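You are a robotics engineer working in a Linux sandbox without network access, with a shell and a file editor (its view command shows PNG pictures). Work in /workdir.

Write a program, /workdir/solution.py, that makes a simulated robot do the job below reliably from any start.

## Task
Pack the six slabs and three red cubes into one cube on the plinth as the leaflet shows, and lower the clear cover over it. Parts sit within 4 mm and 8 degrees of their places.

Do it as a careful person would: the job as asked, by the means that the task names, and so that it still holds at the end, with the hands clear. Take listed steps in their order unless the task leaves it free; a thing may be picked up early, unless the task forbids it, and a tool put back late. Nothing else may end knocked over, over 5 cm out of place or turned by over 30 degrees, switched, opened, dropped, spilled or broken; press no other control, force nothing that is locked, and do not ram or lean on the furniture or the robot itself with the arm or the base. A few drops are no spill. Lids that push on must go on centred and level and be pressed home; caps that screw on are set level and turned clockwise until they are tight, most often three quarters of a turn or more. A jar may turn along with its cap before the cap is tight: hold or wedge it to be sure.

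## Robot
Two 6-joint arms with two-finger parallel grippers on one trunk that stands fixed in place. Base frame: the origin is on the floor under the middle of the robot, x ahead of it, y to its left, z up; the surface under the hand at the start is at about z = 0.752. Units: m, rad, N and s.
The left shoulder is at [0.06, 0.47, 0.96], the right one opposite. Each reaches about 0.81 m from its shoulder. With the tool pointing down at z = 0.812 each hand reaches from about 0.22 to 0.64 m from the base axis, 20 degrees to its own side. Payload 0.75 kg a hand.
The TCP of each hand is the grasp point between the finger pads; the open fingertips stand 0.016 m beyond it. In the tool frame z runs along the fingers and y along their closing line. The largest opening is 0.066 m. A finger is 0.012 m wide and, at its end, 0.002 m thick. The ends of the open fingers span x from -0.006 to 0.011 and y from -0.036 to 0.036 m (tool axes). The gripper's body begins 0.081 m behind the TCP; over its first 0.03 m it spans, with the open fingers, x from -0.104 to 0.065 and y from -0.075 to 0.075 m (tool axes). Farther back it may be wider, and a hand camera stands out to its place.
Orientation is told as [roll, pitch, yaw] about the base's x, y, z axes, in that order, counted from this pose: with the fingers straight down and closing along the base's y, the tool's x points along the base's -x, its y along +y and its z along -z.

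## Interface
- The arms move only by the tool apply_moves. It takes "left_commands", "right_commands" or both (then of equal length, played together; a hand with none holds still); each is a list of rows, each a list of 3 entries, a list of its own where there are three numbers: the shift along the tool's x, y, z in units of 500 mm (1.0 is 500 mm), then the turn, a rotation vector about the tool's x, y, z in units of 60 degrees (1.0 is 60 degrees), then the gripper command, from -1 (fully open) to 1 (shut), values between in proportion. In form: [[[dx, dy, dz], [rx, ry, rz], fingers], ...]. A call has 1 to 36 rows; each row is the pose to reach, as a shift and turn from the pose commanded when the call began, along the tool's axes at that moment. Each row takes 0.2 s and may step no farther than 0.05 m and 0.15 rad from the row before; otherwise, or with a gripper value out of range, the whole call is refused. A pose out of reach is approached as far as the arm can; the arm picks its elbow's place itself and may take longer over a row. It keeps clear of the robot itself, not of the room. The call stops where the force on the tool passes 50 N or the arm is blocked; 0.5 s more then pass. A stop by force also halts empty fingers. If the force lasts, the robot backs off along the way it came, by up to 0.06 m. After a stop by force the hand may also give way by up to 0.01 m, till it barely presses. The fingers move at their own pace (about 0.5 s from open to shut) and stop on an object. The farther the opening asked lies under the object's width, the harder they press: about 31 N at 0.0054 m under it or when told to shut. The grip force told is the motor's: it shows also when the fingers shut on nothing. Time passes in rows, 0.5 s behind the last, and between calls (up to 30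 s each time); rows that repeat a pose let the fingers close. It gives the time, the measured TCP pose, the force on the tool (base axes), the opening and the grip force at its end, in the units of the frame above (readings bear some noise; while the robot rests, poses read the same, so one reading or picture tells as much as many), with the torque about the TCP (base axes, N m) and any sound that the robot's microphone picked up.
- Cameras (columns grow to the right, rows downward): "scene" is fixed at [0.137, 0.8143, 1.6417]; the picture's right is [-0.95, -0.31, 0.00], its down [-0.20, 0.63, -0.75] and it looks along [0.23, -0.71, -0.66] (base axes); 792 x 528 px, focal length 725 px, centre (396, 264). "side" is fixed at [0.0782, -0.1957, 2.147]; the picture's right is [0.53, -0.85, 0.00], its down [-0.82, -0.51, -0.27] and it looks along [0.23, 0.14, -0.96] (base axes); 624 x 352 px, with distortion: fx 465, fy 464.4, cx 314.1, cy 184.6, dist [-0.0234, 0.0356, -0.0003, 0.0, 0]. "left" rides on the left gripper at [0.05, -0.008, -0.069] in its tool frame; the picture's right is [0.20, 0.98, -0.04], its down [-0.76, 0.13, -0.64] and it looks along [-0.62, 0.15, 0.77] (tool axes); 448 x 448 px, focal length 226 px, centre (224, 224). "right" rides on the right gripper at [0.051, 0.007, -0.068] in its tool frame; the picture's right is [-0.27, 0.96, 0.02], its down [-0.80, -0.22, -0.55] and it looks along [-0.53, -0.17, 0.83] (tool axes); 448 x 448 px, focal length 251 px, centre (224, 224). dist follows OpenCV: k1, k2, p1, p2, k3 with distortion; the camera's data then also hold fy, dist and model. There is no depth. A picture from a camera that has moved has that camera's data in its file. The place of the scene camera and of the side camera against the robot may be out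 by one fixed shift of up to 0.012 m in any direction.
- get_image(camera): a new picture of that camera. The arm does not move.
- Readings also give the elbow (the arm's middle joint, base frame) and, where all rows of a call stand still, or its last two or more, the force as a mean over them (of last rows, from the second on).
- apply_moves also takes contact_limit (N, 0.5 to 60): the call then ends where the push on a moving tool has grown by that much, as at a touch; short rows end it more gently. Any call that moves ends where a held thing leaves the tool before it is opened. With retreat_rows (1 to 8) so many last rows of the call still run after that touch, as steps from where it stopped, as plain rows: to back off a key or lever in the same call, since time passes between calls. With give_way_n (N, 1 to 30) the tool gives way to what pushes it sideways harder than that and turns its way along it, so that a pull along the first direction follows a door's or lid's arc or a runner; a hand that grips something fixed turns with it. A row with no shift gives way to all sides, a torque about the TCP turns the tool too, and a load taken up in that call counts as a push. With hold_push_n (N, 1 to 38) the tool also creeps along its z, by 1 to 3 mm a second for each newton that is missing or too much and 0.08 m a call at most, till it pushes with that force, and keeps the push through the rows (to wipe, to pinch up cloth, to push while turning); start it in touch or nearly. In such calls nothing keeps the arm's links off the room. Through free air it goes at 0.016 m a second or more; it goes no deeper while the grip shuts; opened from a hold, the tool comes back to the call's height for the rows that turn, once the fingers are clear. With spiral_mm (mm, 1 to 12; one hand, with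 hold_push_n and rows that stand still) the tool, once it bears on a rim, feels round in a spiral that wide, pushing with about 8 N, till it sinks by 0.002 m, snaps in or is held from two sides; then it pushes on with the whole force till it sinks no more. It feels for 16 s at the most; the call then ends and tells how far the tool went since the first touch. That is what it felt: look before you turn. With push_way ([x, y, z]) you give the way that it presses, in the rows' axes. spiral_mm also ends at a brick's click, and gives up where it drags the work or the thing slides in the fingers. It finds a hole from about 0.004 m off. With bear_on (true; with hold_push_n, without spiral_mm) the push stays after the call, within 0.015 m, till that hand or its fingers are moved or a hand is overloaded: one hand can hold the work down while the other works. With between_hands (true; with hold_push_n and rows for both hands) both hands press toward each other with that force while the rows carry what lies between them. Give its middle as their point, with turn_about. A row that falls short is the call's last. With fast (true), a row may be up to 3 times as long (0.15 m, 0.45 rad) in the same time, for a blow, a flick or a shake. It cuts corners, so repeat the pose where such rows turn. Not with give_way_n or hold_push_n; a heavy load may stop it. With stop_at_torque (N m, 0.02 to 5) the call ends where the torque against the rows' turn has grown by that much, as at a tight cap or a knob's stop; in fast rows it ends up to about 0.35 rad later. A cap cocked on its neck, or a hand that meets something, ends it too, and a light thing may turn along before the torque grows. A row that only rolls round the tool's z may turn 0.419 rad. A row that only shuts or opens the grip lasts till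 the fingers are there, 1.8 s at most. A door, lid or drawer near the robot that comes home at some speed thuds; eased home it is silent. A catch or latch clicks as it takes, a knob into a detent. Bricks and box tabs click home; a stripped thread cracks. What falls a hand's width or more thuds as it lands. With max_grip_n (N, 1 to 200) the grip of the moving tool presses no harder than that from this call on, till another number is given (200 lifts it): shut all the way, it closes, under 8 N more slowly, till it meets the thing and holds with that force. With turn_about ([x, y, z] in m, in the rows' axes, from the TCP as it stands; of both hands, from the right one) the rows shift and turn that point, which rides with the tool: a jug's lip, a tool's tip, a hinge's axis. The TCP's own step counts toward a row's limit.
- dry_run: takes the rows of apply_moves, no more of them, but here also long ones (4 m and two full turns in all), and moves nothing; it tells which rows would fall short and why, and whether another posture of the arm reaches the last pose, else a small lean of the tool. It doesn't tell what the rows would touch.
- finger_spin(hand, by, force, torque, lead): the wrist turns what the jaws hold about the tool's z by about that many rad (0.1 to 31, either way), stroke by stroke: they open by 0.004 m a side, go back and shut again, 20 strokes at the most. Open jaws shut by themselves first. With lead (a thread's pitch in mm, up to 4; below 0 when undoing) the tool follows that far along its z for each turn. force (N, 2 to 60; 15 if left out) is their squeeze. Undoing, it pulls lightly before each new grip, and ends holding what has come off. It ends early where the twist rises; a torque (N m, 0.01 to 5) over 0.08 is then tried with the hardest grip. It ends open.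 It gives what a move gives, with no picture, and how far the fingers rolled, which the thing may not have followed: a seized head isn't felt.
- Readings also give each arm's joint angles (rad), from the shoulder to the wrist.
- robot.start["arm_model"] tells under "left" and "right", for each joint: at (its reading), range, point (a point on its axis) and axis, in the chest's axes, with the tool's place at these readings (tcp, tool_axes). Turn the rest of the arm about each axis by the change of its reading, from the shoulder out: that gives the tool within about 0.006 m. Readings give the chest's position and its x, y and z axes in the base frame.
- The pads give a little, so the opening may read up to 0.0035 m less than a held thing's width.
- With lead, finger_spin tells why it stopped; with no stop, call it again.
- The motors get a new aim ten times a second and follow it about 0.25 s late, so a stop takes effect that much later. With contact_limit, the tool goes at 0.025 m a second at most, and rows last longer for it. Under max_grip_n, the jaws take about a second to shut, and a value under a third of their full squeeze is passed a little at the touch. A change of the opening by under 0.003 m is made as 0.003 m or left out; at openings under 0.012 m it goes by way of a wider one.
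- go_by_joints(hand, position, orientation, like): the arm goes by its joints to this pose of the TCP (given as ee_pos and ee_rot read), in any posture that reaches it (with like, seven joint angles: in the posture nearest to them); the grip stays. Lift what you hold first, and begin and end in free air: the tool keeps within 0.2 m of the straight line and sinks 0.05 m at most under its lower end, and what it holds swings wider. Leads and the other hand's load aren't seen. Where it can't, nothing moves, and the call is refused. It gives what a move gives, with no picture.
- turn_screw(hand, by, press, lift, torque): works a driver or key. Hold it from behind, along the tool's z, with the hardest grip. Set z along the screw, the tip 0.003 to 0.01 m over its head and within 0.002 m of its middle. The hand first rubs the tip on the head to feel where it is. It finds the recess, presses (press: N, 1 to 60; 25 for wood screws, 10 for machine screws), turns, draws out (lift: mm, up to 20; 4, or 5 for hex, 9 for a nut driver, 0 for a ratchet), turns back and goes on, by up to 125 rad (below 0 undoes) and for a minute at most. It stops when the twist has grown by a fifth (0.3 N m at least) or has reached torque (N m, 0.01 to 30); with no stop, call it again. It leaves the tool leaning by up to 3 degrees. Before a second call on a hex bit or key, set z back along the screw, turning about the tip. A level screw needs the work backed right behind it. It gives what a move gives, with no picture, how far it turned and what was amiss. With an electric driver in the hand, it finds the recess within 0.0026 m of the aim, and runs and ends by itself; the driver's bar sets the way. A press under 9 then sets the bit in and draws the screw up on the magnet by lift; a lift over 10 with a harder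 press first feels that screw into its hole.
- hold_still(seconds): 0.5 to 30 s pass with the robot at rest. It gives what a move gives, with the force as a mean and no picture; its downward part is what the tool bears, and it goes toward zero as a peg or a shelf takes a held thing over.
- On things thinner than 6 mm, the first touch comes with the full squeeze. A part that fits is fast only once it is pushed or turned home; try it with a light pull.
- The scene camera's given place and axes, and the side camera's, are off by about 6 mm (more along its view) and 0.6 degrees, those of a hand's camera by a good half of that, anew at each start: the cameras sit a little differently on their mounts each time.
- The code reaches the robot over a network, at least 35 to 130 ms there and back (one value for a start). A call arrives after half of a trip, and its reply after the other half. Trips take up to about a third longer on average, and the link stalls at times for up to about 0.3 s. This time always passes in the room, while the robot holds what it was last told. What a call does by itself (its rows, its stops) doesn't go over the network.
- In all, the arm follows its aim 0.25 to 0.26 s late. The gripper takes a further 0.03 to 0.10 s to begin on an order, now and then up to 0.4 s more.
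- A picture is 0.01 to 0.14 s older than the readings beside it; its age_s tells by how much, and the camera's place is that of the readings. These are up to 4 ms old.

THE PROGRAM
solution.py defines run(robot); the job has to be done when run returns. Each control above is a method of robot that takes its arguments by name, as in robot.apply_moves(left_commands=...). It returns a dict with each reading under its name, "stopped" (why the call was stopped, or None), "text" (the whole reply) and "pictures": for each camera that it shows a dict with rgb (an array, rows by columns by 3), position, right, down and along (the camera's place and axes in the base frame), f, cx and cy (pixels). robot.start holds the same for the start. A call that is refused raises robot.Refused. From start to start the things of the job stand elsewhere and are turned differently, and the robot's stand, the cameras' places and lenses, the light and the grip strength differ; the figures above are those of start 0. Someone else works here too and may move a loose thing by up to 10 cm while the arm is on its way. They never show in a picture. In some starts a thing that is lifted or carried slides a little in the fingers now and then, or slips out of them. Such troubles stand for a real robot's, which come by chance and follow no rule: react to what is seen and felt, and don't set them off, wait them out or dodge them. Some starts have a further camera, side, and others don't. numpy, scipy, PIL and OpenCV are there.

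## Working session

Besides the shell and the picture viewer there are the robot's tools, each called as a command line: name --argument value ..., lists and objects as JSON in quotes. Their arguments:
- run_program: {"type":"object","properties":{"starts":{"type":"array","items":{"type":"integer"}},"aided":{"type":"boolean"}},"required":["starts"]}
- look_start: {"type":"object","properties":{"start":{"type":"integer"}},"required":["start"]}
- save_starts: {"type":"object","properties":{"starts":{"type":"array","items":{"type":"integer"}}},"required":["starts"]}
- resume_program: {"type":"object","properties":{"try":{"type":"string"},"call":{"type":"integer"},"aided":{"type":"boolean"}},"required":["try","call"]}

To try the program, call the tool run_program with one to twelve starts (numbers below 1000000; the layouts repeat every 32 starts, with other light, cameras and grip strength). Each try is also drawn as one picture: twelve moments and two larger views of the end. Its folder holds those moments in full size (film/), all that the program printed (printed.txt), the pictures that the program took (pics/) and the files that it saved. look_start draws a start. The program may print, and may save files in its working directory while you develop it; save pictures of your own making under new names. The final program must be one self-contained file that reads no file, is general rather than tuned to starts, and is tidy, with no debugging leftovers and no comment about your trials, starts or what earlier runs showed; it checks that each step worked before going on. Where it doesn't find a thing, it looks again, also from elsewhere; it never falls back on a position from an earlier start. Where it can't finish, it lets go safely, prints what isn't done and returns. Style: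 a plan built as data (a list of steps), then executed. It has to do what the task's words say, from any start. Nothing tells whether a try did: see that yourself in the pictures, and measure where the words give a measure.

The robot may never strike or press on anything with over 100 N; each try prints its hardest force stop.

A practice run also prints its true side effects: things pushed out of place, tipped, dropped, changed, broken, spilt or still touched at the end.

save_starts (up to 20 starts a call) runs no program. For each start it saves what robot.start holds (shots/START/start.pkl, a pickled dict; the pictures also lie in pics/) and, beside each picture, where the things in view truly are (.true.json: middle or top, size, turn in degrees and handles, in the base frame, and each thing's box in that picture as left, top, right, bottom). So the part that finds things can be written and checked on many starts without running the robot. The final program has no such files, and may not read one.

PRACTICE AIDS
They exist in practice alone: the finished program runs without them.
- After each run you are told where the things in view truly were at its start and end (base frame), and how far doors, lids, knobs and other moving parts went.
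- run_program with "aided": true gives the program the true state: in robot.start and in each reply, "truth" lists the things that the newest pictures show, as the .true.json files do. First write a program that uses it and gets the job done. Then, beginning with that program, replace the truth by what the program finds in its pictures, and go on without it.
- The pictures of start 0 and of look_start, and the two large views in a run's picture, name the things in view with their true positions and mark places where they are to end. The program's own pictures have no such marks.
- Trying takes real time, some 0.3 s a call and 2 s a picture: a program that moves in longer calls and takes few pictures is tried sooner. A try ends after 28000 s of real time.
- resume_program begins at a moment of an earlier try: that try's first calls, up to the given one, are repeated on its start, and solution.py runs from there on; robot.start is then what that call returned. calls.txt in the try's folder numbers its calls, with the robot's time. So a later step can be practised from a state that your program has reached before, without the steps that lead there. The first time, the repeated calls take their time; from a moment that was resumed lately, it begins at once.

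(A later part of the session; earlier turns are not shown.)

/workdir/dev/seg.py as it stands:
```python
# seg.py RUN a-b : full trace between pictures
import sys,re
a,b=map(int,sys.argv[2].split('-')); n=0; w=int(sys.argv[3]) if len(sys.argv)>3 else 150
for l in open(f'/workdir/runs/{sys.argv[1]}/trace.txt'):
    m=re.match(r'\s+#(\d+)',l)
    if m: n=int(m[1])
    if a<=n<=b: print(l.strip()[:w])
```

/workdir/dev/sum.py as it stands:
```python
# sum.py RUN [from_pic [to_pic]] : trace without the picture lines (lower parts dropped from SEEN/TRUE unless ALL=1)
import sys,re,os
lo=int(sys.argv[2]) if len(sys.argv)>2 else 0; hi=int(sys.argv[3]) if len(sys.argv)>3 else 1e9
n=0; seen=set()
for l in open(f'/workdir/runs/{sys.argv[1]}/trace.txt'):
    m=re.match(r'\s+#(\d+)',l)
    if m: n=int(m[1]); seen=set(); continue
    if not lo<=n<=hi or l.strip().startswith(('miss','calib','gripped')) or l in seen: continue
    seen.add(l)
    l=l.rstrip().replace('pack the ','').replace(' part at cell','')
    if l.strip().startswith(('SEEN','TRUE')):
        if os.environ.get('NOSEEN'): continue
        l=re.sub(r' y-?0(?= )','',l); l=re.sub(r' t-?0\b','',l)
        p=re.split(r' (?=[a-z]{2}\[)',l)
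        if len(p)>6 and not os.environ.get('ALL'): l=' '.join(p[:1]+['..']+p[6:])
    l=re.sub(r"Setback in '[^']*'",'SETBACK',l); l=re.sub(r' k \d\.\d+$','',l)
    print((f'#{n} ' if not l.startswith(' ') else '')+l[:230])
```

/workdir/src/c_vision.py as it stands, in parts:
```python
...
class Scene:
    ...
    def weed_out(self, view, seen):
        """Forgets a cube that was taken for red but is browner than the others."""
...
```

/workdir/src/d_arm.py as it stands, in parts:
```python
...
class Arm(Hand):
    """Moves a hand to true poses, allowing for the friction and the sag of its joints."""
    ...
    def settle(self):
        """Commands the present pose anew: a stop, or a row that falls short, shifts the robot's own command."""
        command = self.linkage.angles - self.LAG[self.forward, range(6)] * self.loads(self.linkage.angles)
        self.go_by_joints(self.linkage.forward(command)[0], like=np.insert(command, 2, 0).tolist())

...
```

run_program --starts '[1,4,5,7,8,10,11,13,14,15]' --aided true

```text
start 1: the program ran to its end; ended at 715 s after 566 calls; force stops 0; side effects: none; picture: runs/012_start1/film.png
truly, at the start (base frame, m): cube puzzle plinth middle [0.482, -0.02, 0.761], turned 168.0 degrees; cream slab middle [0.437, -0.171, 0.772], turned -108.0 degrees; red cube middle [0.417, 0.141, 0.772], turned 27.0 degrees; red cube middle [0.392, 0.18, 0.761], turned -53.0 degrees; green slab middle [0.448, 0.209, 0.784], turned -40.0 degrees; blue slab middle [0.581, 0.243, 0.784], turned -143.0 degrees; cream slab middle [0.368, -0.283, 0.766], turned 136.0 degrees; green slab middle [0.551, 0.199, 0.784], turned 154.0 degrees; blue slab middle [0.502, 0.175, 0.784], turned -95.0 degrees; red cube middle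 [0.487, 0.105, 0.772], turned -83.0 degrees; clear cover middle [0.505, -0.207, 0.809], turned -109.0 degrees; purple parts board middle [0.487, -0.207, 0.755], turned -112.0 degrees; cherry puzzle frame middle [0.511, -0.398, 0.784], turned -9.0 degrees; upper cherry bar middle [0.511, -0.402, 0.773], turned 36.0 degrees; lower cherry bar middle [0.51, -0.402, 0.773], turned -54.0 degrees; purple parts board middle [0.503, 0.175, 0.755], turned -99.0 degrees
truly, at the end (base frame, m): cube puzzle plinth middle [0.456, -0.034, 0.761], turned 166.0 degrees; cream slab middle [0.464, -0.048, 0.78], turned 76.0 degrees; red cube middle [0.455, -0.034, 0.803], turned -104.0 degrees; red cube middle [0.483, -0.017, 0.826], turned 166.0 degrees; green slab middle [0.438, -0.053, 0.815], turned 166.0 degrees; blue slab middle [0.436, -0.017, 0.792], turned 166.0 degrees; cream slab middle [0.447, -0.02, 0.826], turned -14.0 degrees; green slab middle [0.472, -0.014, 0.792], turned 166.0 degrees; blue slab middle [0.475, -0.05, 0.815], turned -14.0 degrees; red cube middle [0.428, -0.051, 0.78], turned 76.0 degrees; clear cover middle [0.456, -0.034, 0.821], turned 166.0 degrees; small corner cube piece middle [0.445, 0.427, 0.759], turned -122.0 degrees; ell-shaped cube piece middle [0.454, 0.342, 0.769], turned -116.0 degrees; zigzag cube piece middle [0.457, 0.513, 0.759], turned -94.0 degrees; cherry puzzle frame middle [0.511, -0.398, 0.784], turned -9.0 degrees; code card middle [0.439, -0.556, 0.75], turned -84.0 degrees
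truly, parts that move: sliding lid of the secret box slides from 0 (shut) to 66 (open) mm: 0 at the start, 0 to 0 on the way, 0 at the end
done 196 The cube is packed and covered.

start 4: the program ran to its end; ended at 1548 s after 1000 calls; force stops 0; side effects: cube unit0 is still touched; picture: runs/012_start4/film.png
truly, at the start (base frame, m): cube puzzle plinth middle [0.454, 0.068, 0.755], turned 67.0 degrees; cream slab middle [0.422, -0.088, 0.765], turned 50.0 degrees; red cube middle [0.553, 0.284, 0.765], turned 8.0 degrees; red cube middle [0.492, 0.312, 0.765], turned 74.0 degrees; green slab middle [0.595, 0.271, 0.777], turned 105.0 degrees; blue slab middle [0.415, 0.254, 0.777], turned -3.0 degrees; cream slab middle [0.467, -0.157, 0.765], turned -117.0 degrees; green slab middle [0.596, 0.182, 0.777], turned -75.0 degrees; blue slab middle [0.509, 0.261, 0.777], turned -170.0 degrees; red cube middle [0.415, 0.199, 0.765], turned -65.0 degrees; clear cover middle [0.566, -0.164, 0.803], turned 97.0 degrees; ell-shaped cube piece middle [0.454, 0.403, 0.754], turned -58.0 degrees; purple parts board middle [0.51, 0.239, 0.748], turned -103.0 degrees; left-screw cube piece middle [0.549, 0.366, 0.765], turned 22.0 degrees; small corner cube piece middle [0.421, 0.485, 0.754], turned -70.0 degrees; three-way cube piece middle [0.618, 0.427, 0.765], turned -116.0 degrees
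truly, at the end (base frame, m): cube puzzle plinth middle [0.433, 0.064, 0.755], turned 70.0 degrees; cream slab middle [0.44, 0.048, 0.774], turned -110.0 degrees; red cube middle [0.433, 0.064, 0.799], turned 160.0 degrees; red cube middle [0.503, 0.166, 0.765], turned 119.0 degrees; green slab middle [0.473, 0.128, 0.766], turned -20.0 degrees; blue slab middle [0.312, 0.301, 0.767], turned -90.0 degrees; cream slab middle [0.278, 0.118, 0.755], turned 90.0 degrees; green slab middle [0.308, -0.121, 0.767], turned 90.0 degrees; blue slab middle [0.31, 0.21, 0.767], turned -91.0 degrees; red cube middle [0.402, 0.049, 0.774], turned -20.0 degrees; clear cover middle [0.31, -0.3, 0.792], turned -90.0 degrees; purple parts board middle [0.51, 0.239, 0.748], turned -103.0 degrees; purple parts board middle [0.519, -0.134, 0.748], turned -88.0 degrees; block cube leaflet middle [0.754, -0.017, 0.875], turned -88.0 degrees; left-screw cube piece middle [0.549, 0.366, 0.765], turned 22.0 degrees; code card middle [0.515, -0.491, 0.745], turned -80.0 degrees
truly, parts that move: timer dial turns from 0 (shut) to 355 (open) degrees: 0 at the start, 0 to 0 on the way, 0 at the end
done 331 RuntimeError: dev cut

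start 5: the program ran to its end; ended at 1002 s after 776 calls; force stops 0; side effects: none; picture: runs/012_start5/film.png
truly, at the start (base frame, m): cube puzzle plinth middle [0.492, -0.054, 0.755], turned -13.0 degrees; cream slab middle [0.387, -0.199, 0.766], turned 81.0 degrees; red cube middle [0.387, 0.15, 0.766], turned -161.0 degrees; red cube middle [0.369, 0.097, 0.766], turned -58.0 degrees; green slab middle [0.553, 0.114, 0.777], turned 53.0 degrees; blue slab middle [0.455, 0.183, 0.777], turned -67.0 degrees; cream slab middle [0.387, -0.29, 0.766], turned 117.0 degrees; green slab middle [0.524, 0.042, 0.777], turned -24.0 degrees; blue slab middle [0.451, 0.123, 0.777], turned 5.0 degrees; red cube middle [0.452, 0.064, 0.766], turned 131.0 degrees; clear cover middle [0.511, -0.191, 0.803], turned 124.0 degrees; purple parts board middle [0.468, 0.116, 0.749], turned -101.0 degrees; ell-shaped cube piece middle [0.42, 0.288, 0.763], turned -98.0 degrees; left-screw cube piece middle [0.492, 0.269, 0.762], turned 161.0 degrees; purple parts board middle [0.464, -0.238, 0.749], turned -91.0 degrees; small corner cube piece middle [0.38, 0.379, 0.753], turned -103.0 degrees
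truly, at the end (base frame, m): cube puzzle plinth middle [0.465, -0.038, 0.755], turned -10.0 degrees; cream slab middle [0.474, -0.051, 0.774], turned -101.0 degrees; red cube middle [0.438, -0.056, 0.774], turned 169.0 degrees; green slab middle [0.48, -0.018, 0.785], turned -11.0 degrees; blue slab middle [0.445, -0.023, 0.785], turned 169.0 degrees; cream slab middle [0.456, -0.025, 0.819], turned -101.0 degrees; green slab middle [0.449, -0.059, 0.808], turned -11.0 degrees; blue slab middle [0.485, -0.054, 0.808], turned -11.0 degrees; red cube middle [0.491, -0.02, 0.819], turned -101.0 degrees; clear cover middle [0.466, -0.039, 0.814], turned 79.0 degrees; zigzag cube piece middle [0.392, 0.443, 0.754], turned -45.0 degrees; small corner cube piece middle [0.38, 0.379, 0.753], turned -103.0 degrees; teal small triangle middle [0.369, 0.559, 0.748], turned -78.0 degrees; tee-shaped cube piece middle [0.471, 0.472, 0.754], turned -34.0 degrees; ell-shaped cube piece middle [0.42, 0.288, 0.763], turned -98.0 degrees; cherry puzzle frame middle [0.515, -0.445, 0.779], turned -5.0 degrees
done 273 The cube is packed and covered.

start 7: the program ran to its end; ended at 789 s after 624 calls; force stops 0; side effects: none; picture: runs/012_start7/film.png
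truly, at the start (base frame, m): cube puzzle plinth middle [0.465, 0.023, 0.756], turned -68.0 degrees; cream slab middle [0.431, -0.14, 0.767], turned 7.0 degrees; red cube middle [0.419, 0.286, 0.767], turned 43.0 degrees; red cube middle [0.449, 0.215, 0.767], turned -66.0 degrees; green slab middle [0.597, 0.279, 0.78], turned 56.0 degrees; blue slab middle [0.595, 0.145, 0.78], turned -179.0 degrees; cream slab middle [0.425, -0.221, 0.767], turned -26.0 degrees; green slab middle [0.499, 0.289, 0.78], turned 90.0 degrees; blue slab middle [0.501, 0.228, 0.78], turned -66.0 degrees; red cube middle [0.582, 0.222, 0.767], turned 50.0 degrees; clear cover middle [0.56, -0.157, 0.808], turned -164.0 degrees; purple parts board middle [0.503, 0.228, 0.748], turned -88.0 degrees; purple parts board middle [0.505, -0.166, 0.748], turned -72.0 degrees; ell-shaped cube piece middle [0.464, 0.391, 0.753], turned -46.0 degrees; left-screw cube piece middle [0.55, 0.358, 0.761], turned 67.0 degrees
truly, at the end (base frame, m): cube puzzle plinth middle [0.336, 0.015, 0.756], turned -67.0 degrees; cream slab middle [0.318, 0.019, 0.829], turned 23.0 degrees; red cube middle [0.336, 0.014, 0.803], turned -157.0 degrees; red cube middle [0.322, -0.02, 0.777], turned 113.0 degrees; green slab middle [0.338, 0.042, 0.79], turned -157.0 degrees; blue slab middle [0.365, 0.01, 0.816], turned -157.0 degrees; cream slab middle [0.353, 0.007, 0.777], turned -157.0 degrees; green slab middle [0.333, -0.016, 0.816], turned 23.0 degrees; blue slab middle [0.307, 0.015, 0.79], turned 23.0 degrees; red cube middle [0.349, 0.045, 0.829], turned -67.0 degrees; clear cover middle [0.336, 0.012, 0.823], turned 113.0 degrees; small corner cube piece middle [0.439, 0.464, 0.752], turned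 -80.0 degrees; ell-shaped cube piece middle [0.464, 0.391, 0.753], turned -46.0 degrees; zigzag cube piece middle [0.448, 0.547, 0.753], turned -98.0 degrees; code card middle [0.471, -0.518, 0.744], turned -82.0 degrees; cherry puzzle frame middle [0.538, -0.358, 0.779], turned -7.0 degrees
done 230 The cube is packed and covered.

start 8: the program ran to its end; ended at 1003 s after 715 calls; force stops 0; side effects: none; picture: runs/012_start8/film.png
truly, at the start (base frame, m): 
truly, at the end (base frame, m): 
done 238 The cube is packed and covered.

start 10: the program ran to its end; ended at 794 s after 620 calls; force stops 0; side effects: none; picture: runs/012_start10/film.png
truly, at the start (base frame, m): cube puzzle plinth middle [0.442, -0.015, 0.763], turned -48.0 degrees; cream slab middle [0.428, -0.148, 0.774], turned -179.0 degrees; red cube middle [0.461, 0.233, 0.774], turned 138.0 degrees; red cube middle [0.43, 0.175, 0.774], turned -75.0 degrees; green slab middle [0.613, 0.197, 0.785], turned -17.0 degrees; blue slab middle [0.538, 0.221, 0.785], turned -145.0 degrees; cream slab middle [0.384, -0.24, 0.769], turned -152.0 degrees; green slab middle [0.5, 0.13, 0.785], turned 43.0 degrees; blue slab middle [0.551, 0.082, 0.785], turned 77.0 degrees; red cube middle [0.585, 0.152, 0.774], turned 147.0 degrees; clear cover middle [0.542, -0.209, 0.81], turned -54.0 degrees; yellow square middle [0.512, 0.69, 0.756], turned -56.0 degrees; purple small triangle middle [0.522, 0.765, 0.756], turned -16.0 degrees; teal small triangle middle [0.502, 0.615, 0.756], turned -86.0 degrees; tangram tray middle [0.615, 0.649, 0.756], turned -90.0 degrees; blue large triangle middle [0.627, 0.764, 0.756], turned -93.0 degrees
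truly, at the end (base frame, m): cube puzzle plinth middle [0.425, -0.005, 0.763], turned -44.0 degrees; cream slab middle [0.407, -0.006, 0.827], turned 46.0 degrees; red cube middle [0.424, -0.005, 0.804], turned 46.0 degrees; red cube middle [0.424, -0.037, 0.782], turned 136.0 degrees; green slab middle [0.432, -0.029, 0.816], turned 46.0 degrees; blue slab middle [0.4, -0.013, 0.793], turned -134.0 degrees; cream slab middle [0.44, -0.005, 0.782], turned 136.0 degrees; green slab middle [0.416, 0.019, 0.793], turned 46.0 degrees; blue slab middle [0.448, 0.003, 0.816], turned -134.0 degrees; red cube middle [0.422, 0.026, 0.827], turned -134.0 degrees; clear cover middle [0.425, -0.005, 0.822], turned -134.0 degrees; cherry puzzle frame middle [0.515, -0.4, 0.788], turned -12.0 degrees; code card middle [0.434, -0.554, 0.753], turned -88.0 degrees; upper cherry bar middle [0.514, -0.404, 0.776], turned 33.0 degrees; lower cherry bar middle [0.514, -0.404, 0.776], turned -57.0 degrees; small corner cube piece middle [0.502, 0.42, 0.761], turned -75.0 degrees
done 212 The cube is packed and covered.

start 11: the program ran to its end; ended at 1154 s after 704 calls; force stops 0; side effects: none; picture: runs/012_start11/film.png
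truly, at the start (base frame, m): cube puzzle plinth middle [0.506, 0.101, 0.765], turned -178.0 degrees; cream slab middle [0.494, -0.011, 0.775], turned -13.0 degrees; red cube middle [0.548, 0.328, 0.775], turned -160.0 degrees; red cube middle [0.417, 0.39, 0.765], turned 28.0 degrees; green slab middle [0.501, 0.316, 0.787], turned 151.0 degrees; blue slab middle [0.596, 0.241, 0.787], turned 146.0 degrees; cream slab middle [0.404, -0.141, 0.775], turned 11.0 degrees; green slab middle [0.438, 0.306, 0.787], turned -106.0 degrees; blue slab middle [0.587, 0.297, 0.787], turned -25.0 degrees; red cube middle [0.501, 0.222, 0.775], turned 113.0 degrees; clear cover middle [0.548, -0.122, 0.812], turned 164.0 degrees; purple parts board middle [0.513, -0.099, 0.758], turned -107.0 degrees; purple parts board middle [0.514, 0.288, 0.758], turned -104.0 degrees; ell-shaped cube piece middle [0.469, 0.465, 0.764], turned -85.0 degrees; left-screw cube piece middle [0.542, 0.444, 0.772], turned 83.0 degrees; cherry puzzle frame middle [0.546, -0.277, 0.788], turned -7.0 degrees
truly, at the end (base frame, m): cube puzzle plinth middle [0.379, 0.064, 0.765], turned -177.0 degrees; cream slab middle [0.363, 0.074, 0.83], turned 3.0 degrees; red cube middle [0.397, 0.088, 0.83], turned 2.0 degrees; red cube middle [0.379, 0.063, 0.807], turned -179.0 degrees; green slab middle [0.389, 0.087, 0.796], turned -177.0 degrees; blue slab middle [0.402, 0.053, 0.819], turned -178.0 degrees; cream slab middle [0.391, 0.053, 0.784], turned -87.0 degrees; green slab middle [0.365, 0.039, 0.819], turned -177.0 degrees; blue slab middle [0.355, 0.074, 0.796], turned -177.0 degrees; red cube middle [0.357, 0.039, 0.784], turned 3.0 degrees; clear cover middle [0.548, -0.122, 0.812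], turned 164.0 degrees; ell-shaped cube piece middle [0.469, 0.465, 0.764], turned -85.0 degrees; small corner cube piece middle [0.438, 0.546, 0.764], turned -74.0 degrees; code card middle [0.48, -0.437, 0.754], turned -82.0 degrees; timer dial middle [0.484, -0.587, 0.801], turned to 0.0 degrees (shut 0.0, open 355.0); timer middle [0.484, -0.587, 0.77], turned -105.0 degrees
truly, parts that move: timer dial turns from 0 (shut) to 355 (open) degrees: 0 at the start, 0 to 0 on the way, 0 at the end; sliding lid of the secret box slides from 0 (shut) to 66 (open) mm: 0 at the start, 0 to 0 on the way, 0 at the end; left code dial turns from 0 (shut) to 135 (open) degrees: -0 at the start, -0 to -0 on the way, -0 at the end
done 235 Not done: pack the cream part at cell (0, 1, 2); pack the green part at cell (0, 0, 1); pack the red part at cell (2, 2, 2); push the plinth back to w

start 13: the program ran to its end; ended at 483 s after 327 calls; force stops 0; side effects: none; picture: runs/012_start13/film.png
truly, at the start (base frame, m): 
truly, at the end (base frame, m): 
done 97 Not done: draw the plinth into reach; pack the cream part at cell (1, 0, 0); pack the red part at cell (0, 0, 0); pack the red part at cell (1, 1, 1);

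start 14: the program ran to its end; ended at 696 s after 508 calls; force stops 0; side effects: none; picture: runs/012_start14/film.png
truly, at the start (base frame, m): cube puzzle plinth middle [0.41, 0.03, 0.753], turned 36.0 degrees; cream slab middle [0.452, -0.122, 0.763], turned -107.0 degrees; red cube middle [0.369, 0.186, 0.753], turned 67.0 degrees; red cube middle [0.535, 0.161, 0.763], turned 97.0 degrees; green slab middle [0.533, 0.273, 0.776], turned 91.0 degrees; blue slab middle [0.474, 0.182, 0.776], turned 46.0 degrees; cream slab middle [0.509, -0.205, 0.763], turned 39.0 degrees; green slab middle [0.493, 0.28, 0.776], turned 92.0 degrees; blue slab middle [0.574, 0.2, 0.776], turned 70.0 degrees; red cube middle [0.394, 0.254, 0.763], turned 49.0 degrees; clear cover middle [0.551, -0.092, 0.803], turned -73.0 degrees; purple parts board middle [0.485, 0.232, 0.745], turned -90.0 degrees; ell-shaped cube piece middle [0.418, 0.401, 0.75], turned -68.0 degrees; left-screw cube piece middle [0.498, 0.372, 0.759], turned 26.0 degrees; purple parts board middle [0.511, -0.141, 0.745], turned -76.0 degrees; small corner cube piece middle [0.389, 0.476, 0.759], turned -76.0 degrees
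truly, at the end (base frame, m): cube puzzle plinth middle [0.385, 0.02, 0.753], turned 32.0 degrees; cream slab middle [0.401, 0.017, 0.774], turned -58.0 degrees; red cube middle [0.39, 0.054, 0.824], turned -56.0 degrees; red cube middle [0.384, 0.021, 0.799], turned -58.0 degrees; green slab middle [0.381, 0.048, 0.786], turned -148.0 degrees; blue slab middle [0.356, 0.018, 0.786], turned -148.0 degrees; cream slab middle [0.366, 0.024, 0.824], turned -146.0 degrees; green slab middle [0.387, -0.007, 0.811], turned -147.0 degrees; blue slab middle [0.412, 0.023, 0.811], turned 33.0 degrees; red cube middle [0.376, -0.014, 0.774], turned 122.0 degrees; clear cover middle [0.385, 0.021, 0.818], turned 34.0 degrees; small corner cube piece middle [0.389, 0.476, 0.759], turned -76.0 degrees; ell-shaped cube piece middle [0.418, 0.401, 0.75], turned -68.0 degrees; zigzag cube piece middle [0.389, 0.563, 0.75], turned -94.0 degrees; left-screw cube piece middle [0.498, 0.372, 0.759], turned 26.0 degrees; code card middle [0.497, -0.497, 0.741], turned -78.0 degrees
done 176 The cube is packed and covered.

start 15: the program ran to its end; ended at 859 s after 655 calls; force stops 0; side effects: none; picture: runs/012_start15/film.png
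truly, at the start (base frame, m): 
truly, at the end (base frame, m): 
done 213 Not done: draw the plinth into reach; pack the blue part at cell (2, 0, 1); pack the red part at cell (2, 2, 2); square up the cube; lower the cover o
```

```bash
cd /workdir
cat > dev/brief.sh <<'E'
cd /workdir; NOSEEN=1 python3 dev/sum.py $1 ${2:-0} ${3:-999} | grep -v -e "  grip" -e route -e "no grip" -e "  stopped" | sed 's/ call [0-9]*//; s/STEP //; s/ the plinth back to where it stood//; s/ the cover over the cube//; s/, //g; s/\] \[.*/]/; s/  */ /g' | cut -c1-64 | uniq | tr '\n' ';' | cut -c1-1800; echo
E
for a in "4 150" "5 150" "7 150" "11 150" "13 0" "15 0"; do set -- $a; echo == $1; bash dev/brief.sh 012_start$1 $2; done; grep -h calib runs/012*/trace.txt | cut -c13-110
```

```text
== 4
#155 square up the cube; shove left cream [ 2.8 -1. -0. ];#159 square up the cube; shove right green [ 2. -0.7 -0. ];#163 push; shove right plinth [54.3 25.5 0. ];#167 push; shove right plinth [54. 24. 0.];#171 square up the cube;#171 lower;#194 SETBACK: the work is not where it was;#194 red (111); shove right green [1.9 5.4 0. ];#209 cream (012);#222 cream (012);#223 SETBACK: the red thing is no longer where it was;#223 cream (012);#234 red (111);#242 red (111);#317 red (111);#325 red (111);#331 Traceback (most recentlast):; File "solution.py"line 1750in run; try: real_run(Spy(robot)); ~~~~~~~~^^^^^^^^^^^^; File "solution.py"line 1659in run; step.action(job*step.details); ~~~~~~~~~~~^^^^^^^^^^^^^^^^^^^^; File "solution.py"line 1550in pack; if not self.place(grip.seatself.plinth[(*part.way[0][:2]clear1.; ~~~~~~~~~~^^^^^^^^^^^^^^^^^^^^^^^^^^^^^^^^^^^^^^^^^^^^^^^^^^^^^; File "solution.py"line 1255in place; if self.steer(lambda: goal(offset)foottolerance * MM*groups)[2]; ~~~~~~~~~~^^^^^^^^^^^^^^^^^^^^^^^^^^^^^^^^^^^^^^^^^^^^^^^^^^^^^;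 File "solution.py"line 1176in steer; if not any(all(seen.keys() & group for group in groups) for see; ~~~^^^^^^^^^^^^^^^^^^^^^^^^^^^^^^^^^^^^^^^^^^^^^^^^^^^^^^^^^^^^; File "solution.py"line 1176in <genexpr>; ^^^^^^^^^^^^^^^^^^^^^^^^^^^^^^^; ~~~~~~~~~^^; File "solution.py"line 1048in look; trace("picture"selfpicture); ~~~~~^^^^^^^^^^^^^^^^^^^^^^^^^^; File "solution.py"line 1707in trace; if DEV['n'] > 330: raise RuntimeError('dev cut'); ^^^^^^^^^^^^^^^^^^^^^^^^^^^^^;#331 RuntimeError: dev cut;#331 ;

== 5
#151 green (001);#167 blue (201);#185 red (222);#200 push; shove right plinth [ 58.3 -14. 0. ];#204 cream (012); shove right cream [ 3.4 -0.7 -0. ];#212 green (001); shove right green [ 4.1 -0.8 -0. ];#220 push; shove right plinth [ 57.6 -16.9 0. ];#224 push; shove right plinth [ 48. -18. 0.];#228 lower;#273 The cube is packed and covered.;

== 7
#150 red (222);#166 square up the cube;#166 push;#166 SETBACK: there is no room to push the plinth;#169 SETBACK: there is no room to push the plinth;#169 push;#172 SETBACK: there is no room to push the plinth;#172 push;#175 SETBACK: there is no room to push the plinth;#175 push;#178 SETBACK: there is no room to push the plinth;#178 push;#181 SETBACK: there is no room to push the plinth;#181 push;#184 SETBACK: there is no room to push the plinth;#184 push;#187 SETBACK: there is no room to push the plinth;#187 push;#190 SETBACK: there is no room to push the plinth;#190 lower;#230 The cube is packed and covered.;

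== 11
#162 blue (201);#180 red (222);#192 square up the cube; shove left cream [ 0.2 -2.1 0. ];#196 square up the cube; shove left cream [2. 0.2 0. ];#200 push; shove right plinth [36. 48. 0.];#205 square up the cube; shove left red [ 0.1 -2.1 0. ];#209 push; shove left plinth [18. 12. 0.];#214 square up the cube; shove right blue [-0. 1.7 -0. ];#219 cream (012); shove right green [-0.1 2.8 0. ];#223 cream (012);#223 SETBACK: there is no way to take the cream thing;#226 SETBACK: there is no way to take the cream thing;#226 cream (012);#229 SETBACK: there is no way to take the cream thing;#229 cream (012);#232 SETBACK: there is no way to take the cream thing;#232 cream (012);#235 SETBACK: there is no way to take the cream thing;#235 Not done: cream (012); green (001); red (222); push; lower;

== 13
#0 find the things of the job;#14 draw the plinth into reach;#20 SETBACK: the work is not where it was;#20 draw the plinth into reach;#27 SETBACK: there is no way to take the plinth thing;#27 draw the plinth into reach;#31 SETBACK: there is no way to take the plinth thing;#31 draw the plinth into reach;#33 SETBACK: there is no way to take the plinth thing;#33 draw the plinth into reach;#35 SETBACK: there is no way to take the plinth thing;#35 draw the plinth into reach;#37 SETBACK: there is no way to take the plinth thing;#37 draw the plinth into reach;#39 SETBACK: there is no way to take the plinth thing;#39 cream (100);#47 cream (100);#55 cream (100);#63 cream (100);#71 cream (100);#80 cream (100);#89 cream (100);#97 Not done: draw the plinth into reach; cream (100); red (000);

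== 15
#0 find the things of the job;#14 draw the plinth into reach;#16 SETBACK: there is no way to take the plinth thing;#16 draw the plinth into reach;#18 SETBACK: there is no way to take the plinth thing;#18 draw the plinth into reach;#20 SETBACK: there is no way to take the plinth thing;#20 draw the plinth into reach;#22 SETBACK: there is no way to take the plinth thing;#22 draw the plinth into reach;#24 SETBACK: there is no way to take the plinth thing;#24 draw the plinth into reach;#26 SETBACK: there is no way to take the plinth thing;#26 draw the plinth into reach;#28 SETBACK: there is no way to take the plinth thing;#28 cream (100);#46 red (000);#54 red (000);#68 red (111);#82 green (120);#95 blue (010);#103 blue (010);#118 cream (012);#133 green (001);#152 cream (012); shove left cream [ 1.4 -3.2 0. ];#156 blue (201);#164 blue (201);#172 blue (201);#180 blue (201);#188 blue (201);#196 blue (201);#205 blue (201);#213 Not done: draw the plinth into reach; blue (201); red (222);

left [90.5 90.5 90.6 90.6 90.6 90.6 90.7 90.7 90.7 90.7] [-1.4 2.0 1.5 -5.5 -1.4 2.1]
right [93.1 93.1 93.2 93.2 93.2 93.2 93.3 93.4 93.4 93.4] [-0.2 -0.3 5.3 0.2 1.1 -3.5]
left [92.8 92.8 92.9 92.9 92.9 92.9 92.9 92.9 92.9 93.0] [0.7 0.5 -3.6 3.1 -1.1 -4.6]
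right [74.9 75.2 94.3 94.4 94.4 94.4 94.4 94.4 94.7 94.7] [4.1 2.0 -1.1 -0.6 1.2 3.4]
left [91.0 91.2 91.8 92.5 93.9 93.9 93.9 94.2 94.4 94.4] [1.9 -0.3 -1.1 6.5 2.3 -6.5]
right [91.8 91.8 91.8 91.8 91.8 91.9 91.9 91.9 91.9 91.9] [-0.4 -1.4 -2.6 0.9 0.5 -0.6]
left [89.4 91.5 91.5 91.6 91.6 91.7 91.8 91.8 91.8 91.9] [-2.9 3.1 -4.2 4.2 -1.2 -6.1]
right [90.0 91.0 91.0 91.0 91.0 91.0 91.0 91.2 91.3 91.4] [-3.2 3.0 2.7 -1.6 -1.1 -1.6]
left [89.5 89.5 91.3 91.3 91.3 91.3 91.3 91.3 91.6 91.6] [1.2 1.7 -0.7 2.3 0.6 -8.0]
right [61.2 62.2 83.9 84.2 84.6 84.7 85.2 85.2 85.7 85.8] [2.1 3.0 -5.7 -2.3 1.6 0.1]
left [84.3 84.5 87.0 87.0 87.4 87.4 87.6 87.7 87.7 87.9] [3.0 -4.1 -1.3 -0.2 1.0 1.9]
right [89.8 90.1 91.1 91.1 91.1 91.2 91.2 91.3 91.3 91.4] [2.3 0.9 -2.0 -0.2 -0.1 1.4]
left [92.1 92.4 92.4 92.4 92.4 92.4 92.6 92.6 92.6 92.6] [-4.4 1.6 -0.4 0.0 -1.3 -5.2]
right [86.2 88.6 88.6 88.6 88.6 88.7 88.7 88.8 89.3 89.5] [0.3 1.9 2.5 -2.2 2.6 4.9]
left [49.9 50.1 87.0 89.9 89.9 91.1 91.3 91.3 91.4 91.4] [5.0 0.1 -5.2 0.7 -0.7 1.1]
right [72.0 72.2 89.1 89.4 92.9 92.9 92.9 93.2 93.2 93.2] [-3.6 2.2 -1.2 -2.0 0.2 2.2]
left [69.1 69.1 85.8 86.1 88.6 88.8 88.9 88.9 88.9 90.4] [1.8 -2.0 -5.5 4.3 0.7 -4.9]
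right [85.4 88.0 88.0 88.1 88.1 88.1 88.3 88.3 88.3 88.3] [-1.5 0.9 2.7 -1.1 0.7 -0.4]
left [87.5 87.5 87.5 87.5 87.5 87.5 87.5 87.5 87.7 87.7] [0.7 -0.0 3.1 1.8 -0.4 -2.4]
right [87.6 87.6 89.8 89.8 89.9 89.9 89.9 89.9 90.1 90.1] [0.4 3.8 -0.7 -4.1 -1.6 4.1]
```

```bash
cd /workdir && wc -l src/*.py && ls runs && ls dev
```

```text
  187 src/a_geometry.py
  219 src/b_belief.py
  429 src/c_vision.py
  146 src/d_arm.py
  355 src/e_worker.py
  332 src/f_job.py
 1668 total
002_start1
003_start0
004_start2
005_start0
005_start1
005_start10
005_start11
005_start14
005_start2
005_start3
005_start4
005_start5
005_start6
005_start7
005_start9
006_start0
006_start1
006_start2
007_start0
008_start0
008_start1
008_start2
008_start3
008_start4
008_start5
009_start0
009_start1
009_start2
009_start3
009_start4
009_start5
010_start0
010_start1
010_start10
010_start11
010_start12
010_start3
010_start4
010_start5
010_start6
010_start7
010_start8
010_start9
011_start1
012_start1
012_start10
012_start11
012_start13
012_start14
012_start15
012_start4
012_start5
012_start7
012_start8
a_ctrl.py
a_read.py
all_survey.sh
brief.sh
build.sh
e1.py
ed.py
lib.py
mv.py
seg.py
show.py
sum.py
t1.py
t2.py
t3.py
t_board.py
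t_cal.py
t_col.py
t_cov.py
t_cz.py
t_false.py
t_held.py
t_lag.py
t_lag2.py
t_rej.py
t_rep.py
t_stats.py
t_stats2.py
t_survey.py
t_wb.py
tail.py
tr.py
x_ctrl.py
```

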